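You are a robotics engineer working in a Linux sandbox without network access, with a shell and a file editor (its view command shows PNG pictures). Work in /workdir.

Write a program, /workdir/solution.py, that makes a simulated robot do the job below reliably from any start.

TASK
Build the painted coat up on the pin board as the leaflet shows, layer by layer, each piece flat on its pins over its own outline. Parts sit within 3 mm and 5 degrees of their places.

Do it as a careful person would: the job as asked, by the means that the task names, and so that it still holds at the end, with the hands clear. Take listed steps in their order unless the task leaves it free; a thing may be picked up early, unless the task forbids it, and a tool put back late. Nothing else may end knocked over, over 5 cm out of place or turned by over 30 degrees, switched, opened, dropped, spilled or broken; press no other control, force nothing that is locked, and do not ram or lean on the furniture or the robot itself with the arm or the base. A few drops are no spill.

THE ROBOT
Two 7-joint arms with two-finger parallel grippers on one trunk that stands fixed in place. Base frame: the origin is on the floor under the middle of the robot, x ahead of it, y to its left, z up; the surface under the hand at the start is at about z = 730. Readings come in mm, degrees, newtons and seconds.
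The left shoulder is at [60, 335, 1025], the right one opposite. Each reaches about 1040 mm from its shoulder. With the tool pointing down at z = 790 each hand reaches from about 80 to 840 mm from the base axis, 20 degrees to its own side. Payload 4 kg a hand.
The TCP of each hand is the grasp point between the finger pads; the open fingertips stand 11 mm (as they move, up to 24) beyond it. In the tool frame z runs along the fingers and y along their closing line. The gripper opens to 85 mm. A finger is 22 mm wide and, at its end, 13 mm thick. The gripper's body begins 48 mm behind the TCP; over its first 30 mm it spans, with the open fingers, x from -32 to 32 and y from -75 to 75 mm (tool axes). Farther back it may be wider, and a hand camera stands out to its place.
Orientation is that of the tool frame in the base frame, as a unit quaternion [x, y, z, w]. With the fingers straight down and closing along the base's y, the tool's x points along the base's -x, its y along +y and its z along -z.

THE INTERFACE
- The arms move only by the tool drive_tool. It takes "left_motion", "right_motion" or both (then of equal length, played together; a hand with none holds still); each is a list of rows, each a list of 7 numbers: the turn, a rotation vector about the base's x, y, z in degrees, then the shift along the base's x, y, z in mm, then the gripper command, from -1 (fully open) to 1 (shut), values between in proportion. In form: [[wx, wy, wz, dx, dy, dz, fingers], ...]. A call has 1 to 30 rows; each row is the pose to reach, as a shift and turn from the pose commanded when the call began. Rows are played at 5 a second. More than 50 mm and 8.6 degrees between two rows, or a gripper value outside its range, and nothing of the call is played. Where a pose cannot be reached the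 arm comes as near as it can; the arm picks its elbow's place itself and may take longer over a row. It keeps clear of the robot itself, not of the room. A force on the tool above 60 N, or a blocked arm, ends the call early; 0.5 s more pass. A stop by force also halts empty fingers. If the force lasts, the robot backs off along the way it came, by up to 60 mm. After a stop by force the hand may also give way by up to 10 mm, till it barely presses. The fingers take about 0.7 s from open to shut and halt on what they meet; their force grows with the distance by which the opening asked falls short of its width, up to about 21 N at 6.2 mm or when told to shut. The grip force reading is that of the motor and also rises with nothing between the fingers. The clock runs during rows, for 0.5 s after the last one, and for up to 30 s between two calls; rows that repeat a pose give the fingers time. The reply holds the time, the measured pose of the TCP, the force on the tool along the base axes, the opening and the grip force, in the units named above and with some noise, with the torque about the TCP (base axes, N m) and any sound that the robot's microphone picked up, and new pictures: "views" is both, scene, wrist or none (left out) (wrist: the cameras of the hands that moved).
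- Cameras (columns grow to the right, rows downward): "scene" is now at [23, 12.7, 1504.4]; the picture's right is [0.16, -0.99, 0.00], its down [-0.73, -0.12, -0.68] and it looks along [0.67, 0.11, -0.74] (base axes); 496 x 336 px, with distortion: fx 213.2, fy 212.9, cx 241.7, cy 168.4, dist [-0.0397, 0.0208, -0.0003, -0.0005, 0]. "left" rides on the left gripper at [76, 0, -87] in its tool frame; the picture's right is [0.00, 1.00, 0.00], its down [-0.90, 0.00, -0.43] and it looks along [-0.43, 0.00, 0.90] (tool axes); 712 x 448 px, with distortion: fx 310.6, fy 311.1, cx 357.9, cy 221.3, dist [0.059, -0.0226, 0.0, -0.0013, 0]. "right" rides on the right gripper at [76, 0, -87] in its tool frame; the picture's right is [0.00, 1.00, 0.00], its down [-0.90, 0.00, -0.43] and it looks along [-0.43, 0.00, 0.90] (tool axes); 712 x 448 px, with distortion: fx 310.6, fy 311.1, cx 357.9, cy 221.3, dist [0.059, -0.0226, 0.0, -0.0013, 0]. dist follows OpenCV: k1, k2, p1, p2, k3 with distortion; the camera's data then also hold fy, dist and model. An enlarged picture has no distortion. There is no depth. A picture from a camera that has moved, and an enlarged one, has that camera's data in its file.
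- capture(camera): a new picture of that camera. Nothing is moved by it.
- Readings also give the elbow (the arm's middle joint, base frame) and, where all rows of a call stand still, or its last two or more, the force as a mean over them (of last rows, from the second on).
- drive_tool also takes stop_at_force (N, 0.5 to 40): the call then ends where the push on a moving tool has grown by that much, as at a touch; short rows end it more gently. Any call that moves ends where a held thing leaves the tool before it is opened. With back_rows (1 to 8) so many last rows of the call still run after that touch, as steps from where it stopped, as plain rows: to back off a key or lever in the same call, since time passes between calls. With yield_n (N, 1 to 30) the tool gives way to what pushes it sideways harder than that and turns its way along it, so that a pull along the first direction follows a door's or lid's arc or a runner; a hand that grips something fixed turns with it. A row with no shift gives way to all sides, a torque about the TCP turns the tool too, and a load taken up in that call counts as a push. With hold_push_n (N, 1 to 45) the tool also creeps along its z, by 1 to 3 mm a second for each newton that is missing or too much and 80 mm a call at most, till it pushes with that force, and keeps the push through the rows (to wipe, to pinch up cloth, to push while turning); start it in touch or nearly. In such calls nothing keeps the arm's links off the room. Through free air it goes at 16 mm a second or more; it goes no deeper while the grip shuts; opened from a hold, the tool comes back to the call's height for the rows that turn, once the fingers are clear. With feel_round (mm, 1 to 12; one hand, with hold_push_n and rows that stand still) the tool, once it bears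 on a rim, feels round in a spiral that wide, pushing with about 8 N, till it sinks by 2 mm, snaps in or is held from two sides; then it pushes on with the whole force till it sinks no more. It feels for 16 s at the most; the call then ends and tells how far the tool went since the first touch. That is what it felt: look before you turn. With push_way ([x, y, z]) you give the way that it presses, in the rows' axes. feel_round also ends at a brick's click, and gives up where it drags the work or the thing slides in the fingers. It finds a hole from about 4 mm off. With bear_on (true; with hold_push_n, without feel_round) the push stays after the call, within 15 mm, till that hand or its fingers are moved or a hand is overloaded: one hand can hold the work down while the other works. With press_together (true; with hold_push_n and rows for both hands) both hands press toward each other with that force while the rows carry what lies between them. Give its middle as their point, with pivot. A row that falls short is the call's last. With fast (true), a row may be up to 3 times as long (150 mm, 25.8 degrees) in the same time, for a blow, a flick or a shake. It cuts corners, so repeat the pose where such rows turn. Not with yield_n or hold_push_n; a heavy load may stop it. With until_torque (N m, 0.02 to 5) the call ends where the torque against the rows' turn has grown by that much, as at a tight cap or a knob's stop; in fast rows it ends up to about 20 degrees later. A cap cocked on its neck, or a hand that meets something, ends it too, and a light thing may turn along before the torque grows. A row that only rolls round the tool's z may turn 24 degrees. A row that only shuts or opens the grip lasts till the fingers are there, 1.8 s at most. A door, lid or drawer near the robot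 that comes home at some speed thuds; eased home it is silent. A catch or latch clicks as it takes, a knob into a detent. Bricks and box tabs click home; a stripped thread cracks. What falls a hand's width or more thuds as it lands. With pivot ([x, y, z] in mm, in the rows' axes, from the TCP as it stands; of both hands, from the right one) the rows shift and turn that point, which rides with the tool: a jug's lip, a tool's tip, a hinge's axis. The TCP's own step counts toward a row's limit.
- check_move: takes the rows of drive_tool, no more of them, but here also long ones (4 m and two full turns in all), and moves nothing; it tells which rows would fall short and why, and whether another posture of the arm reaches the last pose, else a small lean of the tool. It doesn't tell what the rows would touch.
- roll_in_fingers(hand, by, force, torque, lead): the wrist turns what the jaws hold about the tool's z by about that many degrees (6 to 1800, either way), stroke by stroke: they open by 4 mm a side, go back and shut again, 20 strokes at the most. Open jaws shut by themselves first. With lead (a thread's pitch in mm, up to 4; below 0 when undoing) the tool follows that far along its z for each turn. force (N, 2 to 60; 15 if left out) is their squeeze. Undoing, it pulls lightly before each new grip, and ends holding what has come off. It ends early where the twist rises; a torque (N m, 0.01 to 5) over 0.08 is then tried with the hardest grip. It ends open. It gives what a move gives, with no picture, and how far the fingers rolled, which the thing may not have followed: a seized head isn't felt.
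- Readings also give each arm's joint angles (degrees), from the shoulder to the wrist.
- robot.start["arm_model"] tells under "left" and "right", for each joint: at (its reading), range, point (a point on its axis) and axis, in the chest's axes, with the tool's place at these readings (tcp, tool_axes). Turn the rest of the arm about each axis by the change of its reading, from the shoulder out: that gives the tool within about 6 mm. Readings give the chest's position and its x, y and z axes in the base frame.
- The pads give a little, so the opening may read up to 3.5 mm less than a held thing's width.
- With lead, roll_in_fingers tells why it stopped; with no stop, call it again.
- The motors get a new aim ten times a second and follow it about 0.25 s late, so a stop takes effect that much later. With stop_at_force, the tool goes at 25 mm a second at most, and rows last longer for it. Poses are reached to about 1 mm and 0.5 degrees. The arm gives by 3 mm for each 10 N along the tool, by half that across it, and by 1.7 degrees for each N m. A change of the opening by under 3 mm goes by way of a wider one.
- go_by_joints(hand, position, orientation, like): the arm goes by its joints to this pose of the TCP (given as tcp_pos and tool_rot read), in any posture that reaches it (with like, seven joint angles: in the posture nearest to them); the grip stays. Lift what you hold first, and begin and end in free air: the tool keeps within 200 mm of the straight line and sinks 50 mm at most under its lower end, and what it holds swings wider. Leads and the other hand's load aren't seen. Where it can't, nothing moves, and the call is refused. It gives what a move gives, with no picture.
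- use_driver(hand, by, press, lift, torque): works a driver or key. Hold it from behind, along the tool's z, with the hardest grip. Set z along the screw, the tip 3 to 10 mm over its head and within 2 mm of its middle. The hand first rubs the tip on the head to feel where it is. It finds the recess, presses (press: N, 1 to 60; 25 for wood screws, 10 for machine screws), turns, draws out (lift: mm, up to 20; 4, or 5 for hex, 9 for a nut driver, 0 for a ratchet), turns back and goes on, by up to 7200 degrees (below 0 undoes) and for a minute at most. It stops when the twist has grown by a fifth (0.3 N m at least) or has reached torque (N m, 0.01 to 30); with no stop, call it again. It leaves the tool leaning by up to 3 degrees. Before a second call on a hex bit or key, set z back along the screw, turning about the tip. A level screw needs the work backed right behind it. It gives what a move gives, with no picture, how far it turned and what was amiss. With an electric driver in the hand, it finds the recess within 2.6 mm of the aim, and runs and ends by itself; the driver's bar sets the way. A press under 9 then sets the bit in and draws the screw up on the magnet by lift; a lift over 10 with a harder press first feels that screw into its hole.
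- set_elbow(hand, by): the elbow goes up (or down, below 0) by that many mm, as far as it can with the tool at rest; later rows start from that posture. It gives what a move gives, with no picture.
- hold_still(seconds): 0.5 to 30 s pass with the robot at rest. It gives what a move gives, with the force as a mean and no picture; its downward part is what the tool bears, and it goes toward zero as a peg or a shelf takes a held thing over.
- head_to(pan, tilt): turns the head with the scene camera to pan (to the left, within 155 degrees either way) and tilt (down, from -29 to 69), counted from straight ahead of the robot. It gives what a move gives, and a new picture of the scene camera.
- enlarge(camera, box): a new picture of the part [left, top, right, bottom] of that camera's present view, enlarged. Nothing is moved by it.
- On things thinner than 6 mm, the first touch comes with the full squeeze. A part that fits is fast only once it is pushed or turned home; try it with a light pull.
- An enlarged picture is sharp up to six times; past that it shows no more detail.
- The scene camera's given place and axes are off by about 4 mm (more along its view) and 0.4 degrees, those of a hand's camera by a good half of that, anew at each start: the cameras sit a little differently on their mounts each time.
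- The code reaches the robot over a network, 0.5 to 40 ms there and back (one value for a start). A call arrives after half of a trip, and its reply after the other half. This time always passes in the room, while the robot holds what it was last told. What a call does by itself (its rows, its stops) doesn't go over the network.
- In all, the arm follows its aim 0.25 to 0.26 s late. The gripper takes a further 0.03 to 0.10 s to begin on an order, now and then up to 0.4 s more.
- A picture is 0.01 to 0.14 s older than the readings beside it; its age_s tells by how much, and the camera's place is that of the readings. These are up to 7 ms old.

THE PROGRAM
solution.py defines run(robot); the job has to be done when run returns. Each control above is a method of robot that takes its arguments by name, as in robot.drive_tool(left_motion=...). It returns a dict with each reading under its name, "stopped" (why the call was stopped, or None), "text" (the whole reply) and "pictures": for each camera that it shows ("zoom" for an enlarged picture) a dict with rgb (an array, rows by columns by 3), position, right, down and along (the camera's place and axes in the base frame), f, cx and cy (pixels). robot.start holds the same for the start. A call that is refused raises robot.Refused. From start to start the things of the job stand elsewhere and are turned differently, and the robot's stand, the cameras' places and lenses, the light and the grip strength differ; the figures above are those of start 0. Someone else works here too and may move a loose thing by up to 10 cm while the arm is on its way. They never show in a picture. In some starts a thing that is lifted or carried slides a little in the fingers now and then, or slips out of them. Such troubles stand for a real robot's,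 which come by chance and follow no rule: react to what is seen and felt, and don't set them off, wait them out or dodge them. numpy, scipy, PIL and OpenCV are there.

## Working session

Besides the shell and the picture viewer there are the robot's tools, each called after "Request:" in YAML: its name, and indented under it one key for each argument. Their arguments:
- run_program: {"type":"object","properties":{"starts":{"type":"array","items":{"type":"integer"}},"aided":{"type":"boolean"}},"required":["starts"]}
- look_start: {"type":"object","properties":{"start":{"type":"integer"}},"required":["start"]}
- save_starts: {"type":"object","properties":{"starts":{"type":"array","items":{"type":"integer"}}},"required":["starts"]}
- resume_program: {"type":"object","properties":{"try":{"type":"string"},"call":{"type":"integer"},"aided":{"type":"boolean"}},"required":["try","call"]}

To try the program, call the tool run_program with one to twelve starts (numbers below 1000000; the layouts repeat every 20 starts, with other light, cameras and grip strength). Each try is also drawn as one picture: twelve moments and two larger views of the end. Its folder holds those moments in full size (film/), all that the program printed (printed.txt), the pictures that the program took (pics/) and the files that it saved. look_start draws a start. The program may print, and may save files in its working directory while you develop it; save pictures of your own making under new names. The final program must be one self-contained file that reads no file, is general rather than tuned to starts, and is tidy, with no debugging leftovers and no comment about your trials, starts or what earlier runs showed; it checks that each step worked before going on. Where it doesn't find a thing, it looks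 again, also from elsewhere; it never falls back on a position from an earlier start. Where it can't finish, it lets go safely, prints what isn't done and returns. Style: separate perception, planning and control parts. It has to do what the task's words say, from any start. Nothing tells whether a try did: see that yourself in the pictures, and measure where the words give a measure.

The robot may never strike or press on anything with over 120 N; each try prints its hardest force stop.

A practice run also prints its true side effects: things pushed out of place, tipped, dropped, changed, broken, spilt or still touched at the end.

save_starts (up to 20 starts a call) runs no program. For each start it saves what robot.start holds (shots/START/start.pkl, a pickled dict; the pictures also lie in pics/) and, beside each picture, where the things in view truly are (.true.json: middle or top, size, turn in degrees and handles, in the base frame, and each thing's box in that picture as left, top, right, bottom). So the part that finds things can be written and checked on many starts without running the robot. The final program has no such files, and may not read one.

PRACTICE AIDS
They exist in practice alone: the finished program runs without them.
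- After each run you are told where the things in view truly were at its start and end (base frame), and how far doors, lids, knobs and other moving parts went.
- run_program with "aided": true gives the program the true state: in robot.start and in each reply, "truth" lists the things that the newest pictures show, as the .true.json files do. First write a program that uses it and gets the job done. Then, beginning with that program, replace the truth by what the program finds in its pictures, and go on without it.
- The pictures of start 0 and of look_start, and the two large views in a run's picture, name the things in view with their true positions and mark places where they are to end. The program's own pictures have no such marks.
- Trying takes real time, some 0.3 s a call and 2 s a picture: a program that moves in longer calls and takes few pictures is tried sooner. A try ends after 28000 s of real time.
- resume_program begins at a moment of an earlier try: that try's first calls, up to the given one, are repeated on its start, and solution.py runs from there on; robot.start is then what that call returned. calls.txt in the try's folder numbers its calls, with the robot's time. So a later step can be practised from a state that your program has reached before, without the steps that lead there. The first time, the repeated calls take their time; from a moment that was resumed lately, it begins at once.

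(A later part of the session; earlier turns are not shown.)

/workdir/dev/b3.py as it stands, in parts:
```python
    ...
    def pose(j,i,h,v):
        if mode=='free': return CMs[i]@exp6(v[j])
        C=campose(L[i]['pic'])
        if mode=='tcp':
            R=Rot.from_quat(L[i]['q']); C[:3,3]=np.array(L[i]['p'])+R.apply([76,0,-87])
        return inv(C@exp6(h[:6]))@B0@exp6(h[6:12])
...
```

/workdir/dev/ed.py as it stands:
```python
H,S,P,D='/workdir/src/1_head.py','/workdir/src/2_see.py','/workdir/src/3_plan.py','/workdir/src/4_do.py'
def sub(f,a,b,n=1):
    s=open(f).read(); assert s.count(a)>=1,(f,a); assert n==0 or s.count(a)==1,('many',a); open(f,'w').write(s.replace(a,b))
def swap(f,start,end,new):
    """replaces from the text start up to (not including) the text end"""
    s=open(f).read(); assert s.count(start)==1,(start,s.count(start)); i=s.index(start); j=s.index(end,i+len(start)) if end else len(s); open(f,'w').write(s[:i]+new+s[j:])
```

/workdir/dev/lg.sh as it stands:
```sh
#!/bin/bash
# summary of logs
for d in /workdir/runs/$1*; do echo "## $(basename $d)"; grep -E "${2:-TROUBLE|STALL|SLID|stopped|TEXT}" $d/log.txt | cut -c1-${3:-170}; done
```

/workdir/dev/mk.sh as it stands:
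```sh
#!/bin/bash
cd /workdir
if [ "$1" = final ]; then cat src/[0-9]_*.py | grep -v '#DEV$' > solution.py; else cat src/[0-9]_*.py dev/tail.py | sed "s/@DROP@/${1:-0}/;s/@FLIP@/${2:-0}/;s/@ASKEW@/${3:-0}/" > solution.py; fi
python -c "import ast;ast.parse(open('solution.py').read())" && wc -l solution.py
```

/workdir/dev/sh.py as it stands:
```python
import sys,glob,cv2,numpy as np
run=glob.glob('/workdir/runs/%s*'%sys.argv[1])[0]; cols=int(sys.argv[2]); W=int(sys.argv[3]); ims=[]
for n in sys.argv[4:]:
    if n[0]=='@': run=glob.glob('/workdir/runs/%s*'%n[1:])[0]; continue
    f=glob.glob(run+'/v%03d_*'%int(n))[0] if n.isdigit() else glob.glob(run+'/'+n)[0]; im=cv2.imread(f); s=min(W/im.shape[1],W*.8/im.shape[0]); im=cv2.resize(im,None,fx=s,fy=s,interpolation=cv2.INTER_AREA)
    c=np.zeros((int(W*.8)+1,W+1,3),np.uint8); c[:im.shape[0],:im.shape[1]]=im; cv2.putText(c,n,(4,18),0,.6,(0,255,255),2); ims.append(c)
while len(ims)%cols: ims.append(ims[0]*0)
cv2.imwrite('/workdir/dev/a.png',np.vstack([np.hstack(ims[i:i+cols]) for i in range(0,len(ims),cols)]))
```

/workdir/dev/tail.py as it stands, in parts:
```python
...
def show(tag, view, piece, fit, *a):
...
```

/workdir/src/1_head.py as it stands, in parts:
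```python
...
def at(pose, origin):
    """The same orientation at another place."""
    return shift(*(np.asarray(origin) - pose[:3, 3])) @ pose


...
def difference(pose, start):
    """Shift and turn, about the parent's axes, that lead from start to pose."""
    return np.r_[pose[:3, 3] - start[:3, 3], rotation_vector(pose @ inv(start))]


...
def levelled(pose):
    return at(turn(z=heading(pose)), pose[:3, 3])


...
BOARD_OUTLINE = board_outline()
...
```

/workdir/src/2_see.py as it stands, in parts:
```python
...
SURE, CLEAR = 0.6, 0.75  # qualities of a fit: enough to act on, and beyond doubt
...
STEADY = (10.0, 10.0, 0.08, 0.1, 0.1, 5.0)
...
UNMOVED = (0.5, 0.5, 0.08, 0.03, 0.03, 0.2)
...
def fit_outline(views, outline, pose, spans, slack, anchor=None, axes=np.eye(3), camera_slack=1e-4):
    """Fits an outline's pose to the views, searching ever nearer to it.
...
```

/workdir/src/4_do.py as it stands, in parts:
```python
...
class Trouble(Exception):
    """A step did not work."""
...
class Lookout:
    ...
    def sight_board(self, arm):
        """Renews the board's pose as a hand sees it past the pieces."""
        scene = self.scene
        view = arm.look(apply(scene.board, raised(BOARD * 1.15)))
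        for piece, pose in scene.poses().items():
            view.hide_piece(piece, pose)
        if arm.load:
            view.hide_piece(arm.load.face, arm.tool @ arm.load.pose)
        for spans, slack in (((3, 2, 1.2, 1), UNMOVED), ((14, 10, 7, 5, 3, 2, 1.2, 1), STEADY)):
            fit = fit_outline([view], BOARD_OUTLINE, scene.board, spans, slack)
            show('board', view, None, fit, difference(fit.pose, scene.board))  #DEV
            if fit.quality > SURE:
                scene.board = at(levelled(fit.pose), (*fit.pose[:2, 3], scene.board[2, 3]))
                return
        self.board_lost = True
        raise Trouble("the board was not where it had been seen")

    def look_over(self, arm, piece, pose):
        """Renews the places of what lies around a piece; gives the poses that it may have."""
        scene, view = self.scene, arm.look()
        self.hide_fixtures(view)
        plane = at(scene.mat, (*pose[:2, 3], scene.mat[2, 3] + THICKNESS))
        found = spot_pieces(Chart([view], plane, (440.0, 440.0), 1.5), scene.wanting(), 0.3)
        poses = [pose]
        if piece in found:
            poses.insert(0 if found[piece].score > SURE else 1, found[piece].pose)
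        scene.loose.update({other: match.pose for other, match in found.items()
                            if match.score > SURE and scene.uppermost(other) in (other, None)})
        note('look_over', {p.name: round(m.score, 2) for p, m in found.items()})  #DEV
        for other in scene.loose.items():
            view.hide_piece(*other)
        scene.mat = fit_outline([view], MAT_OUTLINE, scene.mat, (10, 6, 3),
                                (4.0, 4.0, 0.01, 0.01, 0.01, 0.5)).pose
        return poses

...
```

Request:
run_program:
  starts: [70,71,72,73,74,75,76,77,79,80,85,89]
  aided: false

```text
start 70: the program ran to its end; ended at 591 s after 334 calls; force stops 0; side effects: none; picture: runs/037_start70/film.png
truly, at the start (base frame, mm): left olive sleeve middle [396.0, 354.0, 742.0], turned -70.0 degrees; right olive sleeve middle [420.0, 257.0, 742.0], turned -90.0 degrees; olive underlayer middle [420.0, 171.0, 742.0], turned -90.0 degrees; chestnut checked skirt panel middle [337.0, -162.0, 742.0], turned 138.0 degrees; brown checked skirt panel middle [462.0, -383.0, 734.0], turned 33.0 degrees; chestnut bodice middle [522.0, -140.0, 742.0], turned 45.0 degrees; violet collar middle [588.0, -219.0, 742.0], turned 40.0 degrees; cream belt ties middle [282.0, -291.0, 742.0], turned 12.0 degrees; cream belt middle [441.0, -240.0, 742.0], turned 83.0 degrees; pin board middle [430.0, 30.0, 763.0], turned -90.0 degrees; coat work mat middle [440.0, 30.0, 734.0], turned -90.0 degrees; coat leaflet middle [725.0, 62.0, 863.0], turned -91.0 degrees
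truly, at the end (base frame, mm): left olive sleeve middle [452.0, 72.0, 754.0], turned -90.0 degrees; right olive sleeve middle [451.0, -14.0, 754.0], turned -90.0 degrees; olive underlayer middle [434.0, 32.0, 763.0], turned -90.0 degrees; chestnut checked skirt panel middle [397.0, 54.0, 772.0], turned -90.0 degrees; brown checked skirt panel middle [396.0, 9.0, 772.0], turned -90.0 degrees; chestnut bodice middle [471.0, 31.0, 772.0], turned -90.0 degrees; violet collar middle [518.0, 22.0, 772.0], turned -90.0 degrees; cream belt ties middle [404.0, 43.0, 781.0], turned -90.0 degrees; cream belt middle [455.0, 30.0, 781.0], turned -90.0 degrees
right sleeve: a finger met something beside it
chestnut skirt panel: it slipped out of the fingers
The coat is built.
calls 334 pictures 115 cpu 89 t [591.3]

start 71: the program ran to its end; ended at 546 s after 339 calls; force stops 0; side effects: none; picture: runs/037_start71/film.png
truly, at the start (base frame, mm): left olive sleeve middle [445.0, 220.0, 742.0], turned 14.0 degrees; right olive sleeve middle [470.0, 107.0, 742.0], turned -90.0 degrees; olive underlayer middle [470.0, 21.0, 742.0], turned -90.0 degrees; chestnut checked skirt panel middle [430.0, -255.0, 742.0], turned -90.0 degrees; brown checked skirt panel middle [507.0, -426.0, 742.0], turned -16.0 degrees; chestnut bodice middle [610.0, -349.0, 742.0], turned -132.0 degrees; violet collar middle [644.0, -250.0, 742.0], turned -95.0 degrees; cream belt ties middle [424.0, -484.0, 741.0], turned 4.0 degrees; cream belt middle [352.0, -420.0, 742.0], turned 54.0 degrees; pin board middle [480.0, -120.0, 763.0], turned -90.0 degrees; coat work mat middle [490.0, -120.0, 734.0], turned -90.0 degrees; coat leaflet middle [804.0, -76.0, 863.0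], turned -84.0 degrees
truly, at the end (base frame, mm): left olive sleeve middle [502.0, -77.0, 754.0], turned -90.0 degrees; right olive sleeve middle [501.0, -164.0, 754.0], turned -90.0 degrees; olive underlayer middle [484.0, -118.0, 763.0], turned -90.0 degrees; chestnut checked skirt panel middle [447.0, -96.0, 772.0], turned -90.0 degrees; brown checked skirt panel middle [447.0, -140.0, 772.0], turned -90.0 degrees; chestnut bodice middle [521.0, -118.0, 772.0], turned -90.0 degrees; violet collar middle [568.0, -128.0, 772.0], turned -90.0 degrees; cream belt ties middle [454.0, -107.0, 781.0], turned -90.0 degrees; cream belt middle [505.0, -119.0, 781.0], turned -90.0 degrees
underlayer: it slipped out of the fingers
The coat is built.
calls 339 pictures 112 cpu 77 t [545.7]

start 72: the program ran to its end; ended at 630 s after 367 calls; force stops 0; side effects: none; picture: runs/037_start72/film.png
truly, at the start (base frame, mm): left olive sleeve middle [436.0, 317.0, 742.0], turned -171.0 degrees; right olive sleeve middle [470.0, 207.0, 742.0], turned -90.0 degrees; olive underlayer middle [470.0, 121.0, 742.0], turned -90.0 degrees; chestnut checked skirt panel middle [623.0, -389.0, 738.0], turned 95.0 degrees; brown checked skirt panel middle [446.0, -154.0, 742.0], turned 93.0 degrees; chestnut bodice middle [624.0, -174.0, 742.0], turned 97.0 degrees; violet collar middle [609.0, 91.0, 742.0], turned -149.0 degrees; cream belt ties middle [379.0, -376.0, 740.0], turned -113.0 degrees; cream belt middle [529.0, -269.0, 742.0], turned -77.0 degrees; pin board middle [480.0, -20.0, 763.0], turned -90.0 degrees; coat work mat middle [490.0, -20.0, 734.0], turned -90.0 degrees; coat leaflet middle [809.0, 24.0, 863.0], turned -79.0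 degrees
truly, at the end (base frame, mm): left olive sleeve middle [502.0, 23.0, 754.0], turned -90.0 degrees; right olive sleeve middle [501.0, -64.0, 754.0], turned -90.0 degrees; olive underlayer middle [484.0, -17.0, 763.0], turned -90.0 degrees; chestnut checked skirt panel middle [446.0, 4.0, 772.0], turned -90.0 degrees; brown checked skirt panel middle [446.0, -41.0, 772.0], turned -90.0 degrees; chestnut bodice middle [521.0, -18.0, 772.0], turned -90.0 degrees; violet collar middle [567.0, -27.0, 772.0], turned -90.0 degrees; cream belt ties middle [454.0, -6.0, 781.0], turned -90.0 degrees; cream belt middle [505.0, -19.0, 781.0], turned -90.0 degrees
belt ties: the fingers missed it
belt ties: it was not where it had been seen
The coat is built.
calls 367 pictures 119 cpu 90 t [630.2]

start 73: the program ran to its end; ended at 605 s after 344 calls; force stops 0; side effects: none; picture: runs/037_start73/film.png
truly, at the start (base frame, mm): left olive sleeve middle [334.0, 275.0, 742.0], turned -122.0 degrees; right olive sleeve middle [370.0, 157.0, 742.0], turned -90.0 degrees; olive underlayer middle [370.0, 71.0, 742.0], turned -90.0 degrees; chestnut checked skirt panel middle [330.0, -205.0, 742.0], turned -90.0 degrees; brown checked skirt panel middle [470.0, -399.0, 742.0], turned -164.0 degrees; chestnut bodice middle [518.0, -231.0, 742.0], turned 93.0 degrees; violet collar middle [537.0, -138.0, 742.0], turned 106.0 degrees; cream belt ties middle [284.0, -334.0, 742.0], turned -84.0 degrees; cream belt middle [298.0, -475.0, 734.0], turned 106.0 degrees; pin board middle [380.0, -70.0, 763.0], turned -90.0 degrees; coat work mat middle [390.0, -70.0, 734.0], turned -90.0 degrees; coat leaflet middle [712.0, -29.0, 863.0],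 turned -88.0 degrees
truly, at the end (base frame, mm): left olive sleeve middle [402.0, -27.0, 754.0], turned -90.0 degrees; right olive sleeve middle [401.0, -114.0, 754.0], turned -90.0 degrees; olive underlayer middle [384.0, -68.0, 763.0], turned -90.0 degrees; chestnut checked skirt panel middle [347.0, -46.0, 772.0], turned -90.0 degrees; brown checked skirt panel middle [346.0, -90.0, 772.0], turned -90.0 degrees; chestnut bodice middle [420.0, -68.0, 772.0], turned -90.0 degrees; violet collar middle [467.0, -78.0, 772.0], turned -90.0 degrees; cream belt ties middle [354.0, -57.0, 781.0], turned -90.0 degrees; cream belt middle [405.0, -70.0, 781.0], turned -90.0 degrees; pan tray leaflet middle [756.0, 640.0, 1123.0], turned 90.0 degrees
belt ties: it slipped out of the fingers
The coat is built.
calls 344 pictures 117 cpu 86 t [605.3]

start 74: the program ran to its end; ended at 605 s after 324 calls; force stops 0; side effects: none; picture: runs/037_start74/film.png
truly, at the start (base frame, mm): left olive sleeve middle [372.0, 406.0, 740.0], turned -130.0 degrees; right olive sleeve middle [416.0, 262.0, 742.0], turned 85.0 degrees; olive underlayer middle [370.0, 171.0, 742.0], turned -90.0 degrees; chestnut checked skirt panel middle [330.0, -105.0, 742.0], turned -90.0 degrees; brown checked skirt panel middle [276.0, -231.0, 742.0], turned -161.0 degrees; chestnut bodice middle [533.0, -139.0, 742.0], turned -83.0 degrees; violet collar middle [244.0, -50.0, 742.0], turned 151.0 degrees; cream belt ties middle [411.0, -335.0, 739.0], turned 80.0 degrees; cream belt middle [428.0, -129.0, 742.0], turned -134.0 degrees; coat leaflet middle [691.0, 31.0, 863.0], turned -94.0 degrees; pin board middle [380.0, 30.0, 763.0], turned -90.0 degrees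; coat work mat middle [390.0, 30.0, 734.0], turned -90.0 degrees
truly, at the end (base frame, mm): left olive sleeve middle [402.0, 73.0, 754.0], turned -90.0 degrees; right olive sleeve middle [401.0, -14.0, 754.0], turned -90.0 degrees; olive underlayer middle [384.0, 32.0, 763.0], turned -90.0 degrees; chestnut checked skirt panel middle [347.0, 54.0, 772.0], turned -90.0 degrees; brown checked skirt panel middle [347.0, 9.0, 772.0], turned -90.0 degrees; chestnut bodice middle [421.0, 32.0, 772.0], turned -90.0 degrees; violet collar middle [467.0, 22.0, 772.0], turned -90.0 degrees; cream belt ties middle [354.0, 43.0, 781.0], turned -90.0 degrees; cream belt middle [406.0, 31.0, 781.0], turned -90.0 degrees; pan tray leaflet middle [756.0, 740.0, 1123.0], turned 90.0 degrees
The coat is built.
calls 324 pictures 114 cpu 93 t [605.3]

start 75: the program ran to its end; ended at 709 s after 382 calls; force stops 0; side effects: none; picture: runs/037_start75/film.png
truly, at the start (base frame, mm): left olive sleeve middle [433.0, 377.0, 742.0], turned 177.0 degrees; right olive sleeve middle [605.0, 262.0, 742.0], turned 109.0 degrees; olive underlayer middle [520.0, 171.0, 742.0], turned -90.0 degrees; chestnut checked skirt panel middle [480.0, -105.0, 742.0], turned -90.0 degrees; brown checked skirt panel middle [434.0, -210.0, 742.0], turned 102.0 degrees; chestnut bodice middle [648.0, -222.0, 742.0], turned -78.0 degrees; violet collar middle [674.0, 31.0, 742.0], turned -72.0 degrees; cream belt ties middle [602.0, -356.0, 739.0], turned 168.0 degrees; cream belt middle [496.0, -388.0, 734.0], turned 25.0 degrees; pin board middle [530.0, 30.0, 763.0], turned -90.0 degrees; coat work mat middle [540.0, 30.0, 734.0], turned -90.0 degrees; coat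 leaflet middle [853.0, 11.0, 863.0], turned -98.0 degrees
truly, at the end (base frame, mm): left olive sleeve middle [552.0, 72.0, 754.0], turned -90.0 degrees; right olive sleeve middle [550.0, -14.0, 754.0], turned -90.0 degrees; olive underlayer middle [534.0, 32.0, 763.0], turned -90.0 degrees; chestnut checked skirt panel middle [496.0, 55.0, 772.0], turned -90.0 degrees; brown checked skirt panel middle [496.0, 10.0, 772.0], turned -90.0 degrees; chestnut bodice middle [571.0, 32.0, 772.0], turned -90.0 degrees; violet collar middle [617.0, 22.0, 772.0], turned -90.0 degrees; cream belt ties middle [504.0, 43.0, 781.0], turned -90.0 degrees; cream belt middle [555.0, 31.0, 781.0], turned -90.0 degrees
left sleeve: it slipped out of the fingers
belt: it slipped out of the fingers
The coat is built.
calls 382 pictures 140 cpu 106 t [709.0]

start 76: the program ran to its end; ended at 610 s after 340 calls; force stops 0; side effects: none; picture: runs/037_start76/film.png
truly, at the start (base frame, mm): left olive sleeve middle [522.0, 347.0, 741.0], turned -10.0 degrees; right olive sleeve middle [378.0, 243.0, 742.0], turned 155.0 degrees; olive underlayer middle [561.0, 163.0, 742.0], turned 110.0 degrees; chestnut checked skirt panel middle [385.0, -407.0, 739.0], turned 53.0 degrees; brown checked skirt panel middle [352.0, -213.0, 742.0], turned 0.0 degrees; chestnut bodice middle [544.0, -340.0, 742.0], turned 31.0 degrees; violet collar middle [518.0, -262.0, 742.0], turned -171.0 degrees; cream belt ties middle [478.0, -162.0, 742.0], turned -19.0 degrees; cream belt middle [644.0, -320.0, 742.0], turned -109.0 degrees; pin board middle [480.0, -20.0, 763.0], turned -90.0 degrees; coat work mat middle [490.0, -20.0, 734.0], turned -90.0 degrees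; coat leaflet middle [814.0, -24.0, 863.0], turned -94.0 degrees
truly, at the end (base frame, mm): left olive sleeve middle [502.0, 23.0, 754.0], turned -90.0 degrees; right olive sleeve middle [501.0, -63.0, 754.0], turned -90.0 degrees; olive underlayer middle [484.0, -18.0, 763.0], turned -90.0 degrees; chestnut checked skirt panel middle [447.0, 4.0, 772.0], turned -90.0 degrees; brown checked skirt panel middle [447.0, -41.0, 772.0], turned -90.0 degrees; chestnut bodice middle [521.0, -18.0, 772.0], turned -90.0 degrees; violet collar middle [567.0, -27.0, 772.0], turned -91.0 degrees; cream belt ties middle [454.0, -7.0, 781.0], turned -90.0 degrees; cream belt middle [506.0, -19.0, 781.0], turned -90.0 degrees
underlayer: a finger met something beside it
The coat is built.
calls 340 pictures 112 cpu 81 t [610.3]

start 77: the program ran to its end; ended at 671 s after 362 calls; force stops 0; side effects: none; picture: runs/037_start77/film.png
truly, at the start (base frame, mm): left olive sleeve middle [402.0, 338.0, 741.0], turned -39.0 degrees; right olive sleeve middle [370.0, 207.0, 742.0], turned -90.0 degrees; olive underlayer middle [370.0, 121.0, 742.0], turned -90.0 degrees; chestnut checked skirt panel middle [429.0, -160.0, 742.0], turned -76.0 degrees; brown checked skirt panel middle [330.0, -232.0, 742.0], turned -90.0 degrees; chestnut bodice middle [419.0, -350.0, 742.0], turned 106.0 degrees; violet collar middle [437.0, -249.0, 742.0], turned 21.0 degrees; cream belt ties middle [242.0, -341.0, 742.0], turned 158.0 degrees; cream belt middle [499.0, -383.0, 737.0], turned 9.0 degrees; pin board middle [380.0, -20.0, 763.0], turned -90.0 degrees; coat work mat middle [390.0, -20.0, 734.0], turned -90.0 degrees; coat leaflet middle [706.0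, -105.0, 863.0], turned -97.0 degrees
truly, at the end (base frame, mm): left olive sleeve middle [401.0, 23.0, 754.0], turned -90.0 degrees; right olive sleeve middle [401.0, -63.0, 754.0], turned -90.0 degrees; olive underlayer middle [384.0, -18.0, 763.0], turned -90.0 degrees; chestnut checked skirt panel middle [347.0, 4.0, 772.0], turned -90.0 degrees; brown checked skirt panel middle [347.0, -41.0, 772.0], turned -90.0 degrees; chestnut bodice middle [421.0, -18.0, 772.0], turned -90.0 degrees; violet collar middle [468.0, -27.0, 772.0], turned -90.0 degrees; cream belt ties middle [353.0, -7.0, 781.0], turned -90.0 degrees; cream belt middle [405.0, -19.0, 781.0], turned -90.0 degrees; pan tray leaflet middle [756.0, 690.0, 1123.0], turned 90.0 degrees
The coat is built.
calls 362 pictures 125 cpu 98 t [671.4]

start 79: the program ran to its end; ended at 527 s after 320 calls; force stops 0; side effects: none; picture: runs/037_start79/film.png
truly, at the start (base frame, mm): left olive sleeve middle [416.0, 337.0, 741.0], turned -69.0 degrees; right olive sleeve middle [426.0, 221.0, 742.0], turned 85.0 degrees; olive underlayer middle [470.0, 121.0, 742.0], turned -90.0 degrees; chestnut checked skirt panel middle [430.0, -155.0, 742.0], turned -90.0 degrees; brown checked skirt panel middle [430.0, -232.0, 742.0], turned -90.0 degrees; chestnut bodice middle [556.0, -420.0, 734.0], turned -25.0 degrees; violet collar middle [461.0, -329.0, 742.0], turned -70.0 degrees; cream belt ties middle [373.0, -282.0, 742.0], turned 87.0 degrees; cream belt middle [626.0, -57.0, 742.0], turned -153.0 degrees; pin board middle [480.0, -20.0, 763.0], turned -90.0 degrees; coat work mat middle [490.0, -20.0, 734.0], turned -90.0 degrees; coat leaflet middle [798.0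, -39.0, 863.0], turned -98.0 degrees
truly, at the end (base frame, mm): left olive sleeve middle [502.0, 23.0, 754.0], turned -90.0 degrees; right olive sleeve middle [501.0, -63.0, 754.0], turned -90.0 degrees; olive underlayer middle [484.0, -18.0, 763.0], turned -90.0 degrees; chestnut checked skirt panel middle [447.0, 5.0, 772.0], turned -90.0 degrees; brown checked skirt panel middle [447.0, -41.0, 772.0], turned -90.0 degrees; chestnut bodice middle [521.0, -18.0, 772.0], turned -90.0 degrees; violet collar middle [567.0, -28.0, 772.0], turned -90.0 degrees; cream belt ties middle [453.0, -7.0, 781.0], turned -90.0 degrees; cream belt middle [506.0, -19.0, 781.0], turned -90.0 degrees
The coat is built.
calls 320 pictures 111 cpu 80 t [527.0]

start 80: the program ran to its end; ended at 584 s after 351 calls; force stops 0; side effects: none; picture: runs/037_start80/film.png
truly, at the start (base frame, mm): left olive sleeve middle [457.0, 379.0, 742.0], turned -45.0 degrees; right olive sleeve middle [520.0, 257.0, 742.0], turned -90.0 degrees; olive underlayer middle [520.0, 171.0, 742.0], turned -90.0 degrees; chestnut checked skirt panel middle [525.0, -90.0, 742.0], turned -91.0 degrees; brown checked skirt panel middle [624.0, -335.0, 741.0], turned 160.0 degrees; chestnut bodice middle [435.0, -359.0, 734.0], turned 162.0 degrees; violet collar middle [383.0, 17.0, 742.0], turned 77.0 degrees; cream belt ties middle [647.0, -103.0, 742.0], turned -40.0 degrees; cream belt middle [693.0, -181.0, 742.0], turned -86.0 degrees; pin board middle [530.0, 30.0, 763.0], turned -90.0 degrees; coat work mat middle [540.0, 30.0, 734.0], turned -90.0 degrees; coat leaflet middle [834.0, 1.0, 863.0], turned -92.0 degrees
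truly, at the end (base frame, mm): left olive sleeve middle [552.0, 73.0, 754.0], turned -90.0 degrees; right olive sleeve middle [552.0, -13.0, 754.0], turned -90.0 degrees; olive underlayer middle [534.0, 32.0, 763.0], turned -90.0 degrees; chestnut checked skirt panel middle [497.0, 55.0, 772.0], turned -90.0 degrees; brown checked skirt panel middle [497.0, 9.0, 772.0], turned -90.0 degrees; chestnut bodice middle [571.0, 32.0, 772.0], turned -89.0 degrees; violet collar middle [617.0, 23.0, 772.0], turned -90.0 degrees; cream belt ties middle [504.0, 43.0, 781.0], turned -91.0 degrees; cream belt middle [556.0, 31.0, 781.0], turned -90.0 degrees
left sleeve: it slipped out of the fingers
The coat is built.
calls 351 pictures 115 cpu 82 t [584.0]

start 85: the program ran to its end; ended at 635 s after 365 calls; force stops 0; side effects: none; picture: runs/037_start85/film.png
truly, at the start (base frame, mm): left olive sleeve middle [367.0, 399.0, 741.0], turned 23.0 degrees; right olive sleeve middle [523.0, 285.0, 742.0], turned 56.0 degrees; olive underlayer middle [420.0, 171.0, 742.0], turned -90.0 degrees; chestnut checked skirt panel middle [401.0, -86.0, 742.0], turned -91.0 degrees; brown checked skirt panel middle [291.0, -326.0, 742.0], turned -174.0 degrees; chestnut bodice middle [525.0, -230.0, 742.0], turned -90.0 degrees; violet collar middle [471.0, -216.0, 742.0], turned -104.0 degrees; cream belt ties middle [436.0, -301.0, 742.0], turned 80.0 degrees; cream belt middle [616.0, -267.0, 741.0], turned -41.0 degrees; pin board middle [430.0, 30.0, 763.0], turned -90.0 degrees; coat work mat middle [440.0, 30.0, 734.0], turned -90.0 degrees; coat leaflet middle [759.0, 71.0, 863.0], turned -88.0 degrees
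truly, at the end (base frame, mm): left olive sleeve middle [453.0, 73.0, 754.0], turned -90.0 degrees; right olive sleeve middle [452.0, -14.0, 754.0], turned -90.0 degrees; olive underlayer middle [434.0, 32.0, 763.0], turned -90.0 degrees; chestnut checked skirt panel middle [398.0, 54.0, 772.0], turned -90.0 degrees; brown checked skirt panel middle [398.0, 9.0, 772.0], turned -90.0 degrees; chestnut bodice middle [471.0, 32.0, 772.0], turned -90.0 degrees; violet collar middle [517.0, 23.0, 772.0], turned -90.0 degrees; cream belt ties middle [404.0, 43.0, 781.0], turned -90.0 degrees; cream belt middle [456.0, 31.0, 781.0], turned -90.0 degrees
underlayer: a finger met something beside it
belt ties: the board was not where it had been seen
The coat is built.
calls 365 pictures 135 cpu 92 t [634.8]

start 89: the program ran to its end; ended at 534 s after 328 calls; force stops 0; side effects: none; picture: runs/037_start89/film.png
truly, at the start (base frame, mm): left olive sleeve middle [331.0, 455.0, 740.0], turned -54.0 degrees; right olive sleeve middle [370.0, 307.0, 742.0], turned -90.0 degrees; olive underlayer middle [370.0, 221.0, 742.0], turned -90.0 degrees; chestnut checked skirt panel middle [330.0, -55.0, 742.0], turned -90.0 degrees; brown checked skirt panel middle [330.0, -132.0, 742.0], turned -90.0 degrees; chestnut bodice middle [545.0, -182.0, 742.0], turned 16.0 degrees; violet collar middle [504.0, -87.0, 742.0], turned -114.0 degrees; cream belt ties middle [462.0, -324.0, 734.0], turned -155.0 degrees; cream belt middle [353.0, -264.0, 742.0], turned -35.0 degrees; coat leaflet middle [709.0, 165.0, 863.0], turned -98.0 degrees; pin board middle [380.0, 80.0, 763.0], turned -90.0 degrees; coat work mat middle [390.0, 80.0, 734.0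], turned -90.0 degrees
truly, at the end (base frame, mm): left olive sleeve middle [402.0, 123.0, 754.0], turned -90.0 degrees; right olive sleeve middle [401.0, 36.0, 754.0], turned -90.0 degrees; olive underlayer middle [384.0, 82.0, 763.0], turned -90.0 degrees; chestnut checked skirt panel middle [347.0, 104.0, 772.0], turned -90.0 degrees; brown checked skirt panel middle [347.0, 59.0, 772.0], turned -90.0 degrees; chestnut bodice middle [421.0, 81.0, 772.0], turned -90.0 degrees; violet collar middle [467.0, 73.0, 772.0], turned -90.0 degrees; cream belt ties middle [354.0, 93.0, 781.0], turned -90.0 degrees; cream belt middle [406.0, 80.0, 781.0], turned -90.0 degrees
The coat is built.
calls 328 pictures 108 cpu 74 t [534.2]
```

```bash
cd /workdir && dev/lg.sh 037 "TROUBLE|STALL|FORGOT|untangled|drag|lay_down|pressed|survey" 90 | grep -v "^\[[0-9]\{1,2\}\] survey"; echo; awk '/===== belt ties 0/,/===== look-over/' runs/037_start85/log.txt | grep -E "board|grasp |TROUBLE|lay_down|survey" | cut -c1-150; echo;  awk '/===== belt ties 0/,/===== belt ties 2/' runs/037_start72/log.txt | grep -E "measure|grasp |TROUBLE|look_over|hue" | cut -c1-150; echo; grep -E "=====|lead|scan|measure.*q 0\.[0-6]" runs/037_start77/log.txt | cut -c1-130
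```

```text
## 037_start70
[70] TROUBLE right sleeve a finger met something beside it 
[178]    STALL collar 0 11.0 9.41
[201] TROUBLE chestnut skirt panel it slipped out of the fingers 
## 037_start71
[101] TROUBLE underlayer it slipped out of the fingers 
[155]    STALL bodice 0 11.0 9.44
## 037_start72
[184]    STALL collar 0 11.0 9.7
[299] TROUBLE belt ties the fingers missed it 
[305] TROUBLE belt ties it was not where it had been seen 
[318] lay_down [ 465.95 -144.68  737.86] [454.65  24.56 765.52  65.44   2.66  -1.17] slant
## 037_start73
[183]    FORGOT brown skirt panel False
[216] survey {'brown skirt panel': 0.91, 'belt': 0.59, 'belt ties': 0.56}
[293] TROUBLE belt ties it slipped out of the fingers 
[319]    STALL belt ties 0 11.0 9.76
## 037_start74
[168]    STALL collar 0 11.0 10.73
[276] lay_down [365.78 -93.14 738.28] [391.68  36.75 758.64 233.38  -3.01   2.25] slant 0.
## 037_start75
[42] TROUBLE left sleeve it slipped out of the fingers 
[194]    FORGOT brown skirt panel False
[227] survey {'brown skirt panel': 0.87, 'belt ties': 0.59, 'belt': 0.58}
[267] TROUBLE belt it slipped out of the fingers 
[307] survey {'belt': 0.67, 'belt ties': 0.59}
## 037_start76
[96] TROUBLE underlayer a finger met something beside it 
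## 037_start77
[254] survey {'belt ties': 0.63}
[284] lay_down [515.64 -19.98 737.42] [550.48  34.98 762.88 144.79  -2.82  -4.  ] slant 40
## 037_start79
## 037_start80
[43] TROUBLE left sleeve it slipped out of the fingers 
## 037_start85
[92] TROUBLE underlayer a finger met something beside it 
[271]    pressed -0.51
[331] TROUBLE belt ties the board was not where it had been seen 
[338] survey {}
[342] survey {}
## 037_start89
[273]    STALL belt 0 11.0 10.7

[308] grasp right 25.84 5.0 0.61 [376.43   5.28 764.01 163.71  -0.    -0.  ] [512.11  47.64 803.01 310.99  -0.    -0.  ]
[313]    at grasp [ 0.06  0.22 -0.88  0.12  0.01  0.04] 35.7
[320]    board #89  q 0.98 seen 0.26 [430.44  30.07 750.09] tilt 0.0 [ 0.52 -1.23 -0.03 -0.   -0.   -0.09]
[324]    board #91  q 0.98 seen 0.26 [430.63  30.22 750.06] tilt 0.0 [ 0.19  0.15 -0.07  0.   -0.   -0.02]
[331]    board #92  q 0.58 seen 0.28 [430.15  29.47 750.02] tilt 0.0 [-0.48 -0.75 -0.11 -0.   -0.   -0.09]
[331]    board #93  q 0.57 seen 0.28 [429.96  29.39 750.04] tilt 0.1 [-0.67 -0.83 -0.09 -0.   -0.07 -0.09]
[331] TROUBLE belt ties the board was not where it had been seen 
[338] board by head 0.55 [430.41  30.42 750.12] -90.48
[338] survey {}
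[342] survey {}
[352]    board #97  q 0.98 seen 0.28 [431.36  30.05 750.18] tilt 0.0 [ 0.95 -0.37  0.05  0.   -0.01  0.36]

[291] look_over {'belt ties': 0.57}
[292]    measure #74 belt ties q 0.97 seen 1.00 [ 385.67 -380.34  743.7 ] tilt 28.2
[292]       hue -0.04
[292] grasp right 63.2 5.0 11.77 [327.84 -10.6  754.12  77.9   39.29  -8.45] [516.02  38.39 802.2   51.64   9.41  -7.45]
[294]    measure #75 belt ties q 0.99 seen 1.00 [ 386.2  -380.03  744.49] tilt 28.9
[294]       hue -0.04
[297]    at grasp [ 0.54 -1.38 -0.06 -0.15  0.14  0.16] 73.2
[299] TROUBLE belt ties the fingers missed it 
[302] look_over {'belt ties': 0.67}
[303]    measure #76 belt ties q 0.84 seen 1.00 [ 383.94 -380.72  744.2 ] tilt 3.3
[303]       hue -0.04
[303] grasp right 25.97 5.0 2.58 [315.84  -7.8  763.09 162.27   2.59   2.1 ] [509.1   40.05 804.26 138.48   0.     0.  ]
[305]    measure #77 belt ties q 0.97 seen 1.00 [ 383.98 -380.94  744.27] tilt 28.3
[305]       hue -0.03
[305] TROUBLE belt ties it was not where it had been seen 

[0] ===== board 0
[28] ===== left sleeve 0
[64] ===== right sleeve 0
[94] ===== underlayer 0
[124] ===== bodice 0
[159] ===== collar 0
[190] ===== chestnut skirt panel 0
[217] ===== brown skirt panel 0
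[247] ===== belt 0
[256] scan [390.64 -19.49 737.42] []
[258] scan [391.34 160.51 737.43] [array([293.,  20., 758.])]
[271] scan [ 389.94 -199.49  737.42] [array([ 499., -386.,  738.]), array([300., -50., 758.])]
[289] ===== belt 1
[321] ===== belt ties 0
[350] ===== look-over 0
[360] ===== hands 0
```

```bash
cd /workdir/dev && python sh.py 037_start85 3 530 91 92 97; cd ..; cat runs/03[3-7]*/log.txt | grep -E " board #" | awk '{for(i=1;i<=NF;i++) if($i=="q") printf "%.1f\n", $(i+1)-0.049}' | sort | uniq -c; grep -E "^\[(32[5-9]|33[01])\]" runs/037_start85/log.txt | cut -c1-150
```

```text
      2 0.5
     10 0.6
     92 0.7
    209 0.8
    758 0.9
      1 1.0
[325]       sink [409.1  42.4 809.7]
[326]       sink [409.1  42.5 804.3]
[327]       sink [409.1  42.5 804.3]
[327]    DOWN belt ties 0 [-0.25  0.03  0.5   0.12 -0.   -0.1 ]
[331]    board #92  q 0.58 seen 0.28 [430.15  29.47 750.02] tilt 0.0 [-0.48 -0.75 -0.11 -0.   -0.   -0.09]
[331]    board #93  q 0.57 seen 0.28 [429.96  29.39 750.04] tilt 0.1 [-0.67 -0.83 -0.09 -0.   -0.07 -0.09]
[331] TROUBLE belt ties the board was not where it had been seen 
[331] ===== belt ties 1
```

View /workdir/dev/a.png

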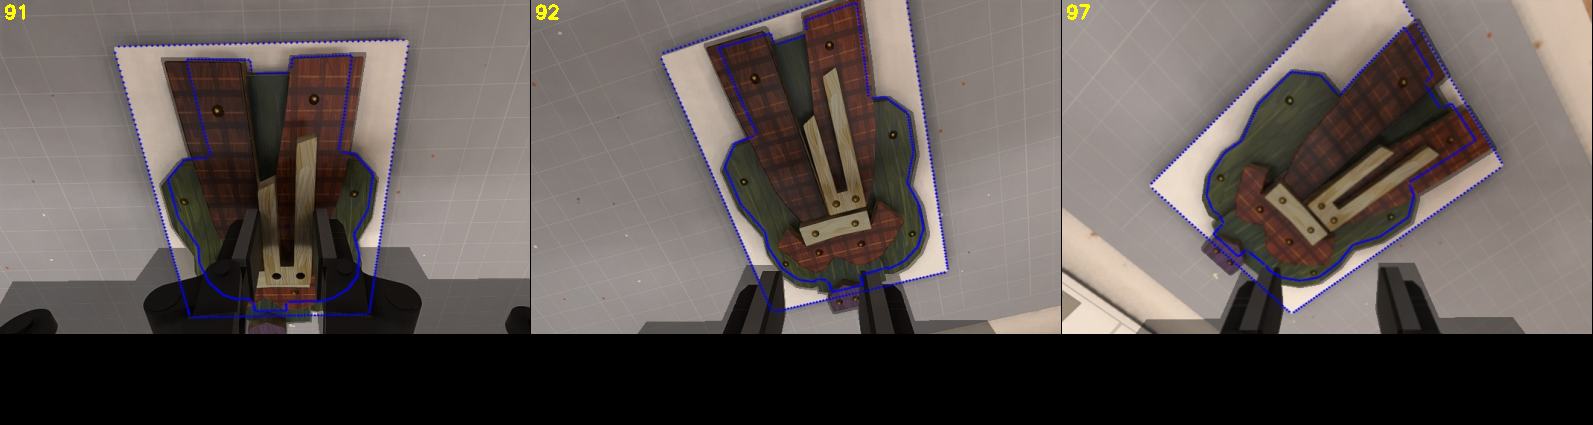

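```bash
cd /workdir && cat > dev/e37.py <<'EOF'
from ed import *
swap(D, '''        for spans, slack in (((3, 2, 1.2, 1), UNMOVED)''', '''    def look_over(''', '''        spans = (14, 10, 7, 5, 3, 2, 1.2, 1)
        fit = fit_outline([view], BOARD_OUTLINE, scene.board, spans[4:], UNMOVED)
        if fit.quality < SURE:
            fit = fit_outline([view], BOARD_OUTLINE, scene.board, spans, STEADY)
        show('board', view, None, fit, difference(fit.pose, scene.board))  #DEV
        if fit.quality < 0.45:
            self.board_lost = True
            raise Trouble("the board was not where it had been seen")
        scene.board = at(levelled(fit.pose), (*fit.pose[:2, 3], scene.board[2, 3]))

''')
EOF
cd dev && python e37.py && cd .. && dev/mk.sh final && python dev/lint.py && cp -r src bak/src_038 && cp solution.py bak/038_final.py && md5sum solution.py && grep -nE "note\(|show\(|DEV|pickle|[^_]open\(|truth|[Ss]tart [0-9]|trial" solution.py; grep -n -A20 "def sight_board" solution.py
```

```text
2194 solution.py
unused ['_', 'run']
undefined []
b24b90a01c2e3a73039e3a04bd4ea193  solution.py
1702:    def sight_board(self, arm):
1703-        """Renews the board's pose as a hand sees it past the pieces."""
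1704-        scene = self.scene
1705-        view = arm.look(apply(scene.board, raised(BOARD * 1.15)))
1706-        for piece, pose in scene.poses().items():
1707-            view.hide_piece(piece, pose)
1708-        if arm.load:
1709-            view.hide_piece(arm.load.face, arm.tool @ arm.load.pose)
1710-        spans = (14, 10, 7, 5, 3, 2, 1.2, 1)
1711-        fit = fit_outline([view], BOARD_OUTLINE, scene.board, spans[4:], UNMOVED)
1712-        if fit.quality < SURE:
1713-            fit = fit_outline([view], BOARD_OUTLINE, scene.board, spans, STEADY)
1714-        if fit.quality < 0.45:
1715-            self.board_lost = True
1716-            raise Trouble("the board was not where it had been seen")
1717-        scene.board = at(levelled(fit.pose), (*fit.pose[:2, 3], scene.board[2, 3]))
1718-
1719-    def look_over(self, arm, piece, pose):
1720-        """Renews the places of what lies around a piece; gives the poses that it may have."""
1721-        scene, view = self.scene, arm.look()
1722-        self.hide_fixtures(view)
```

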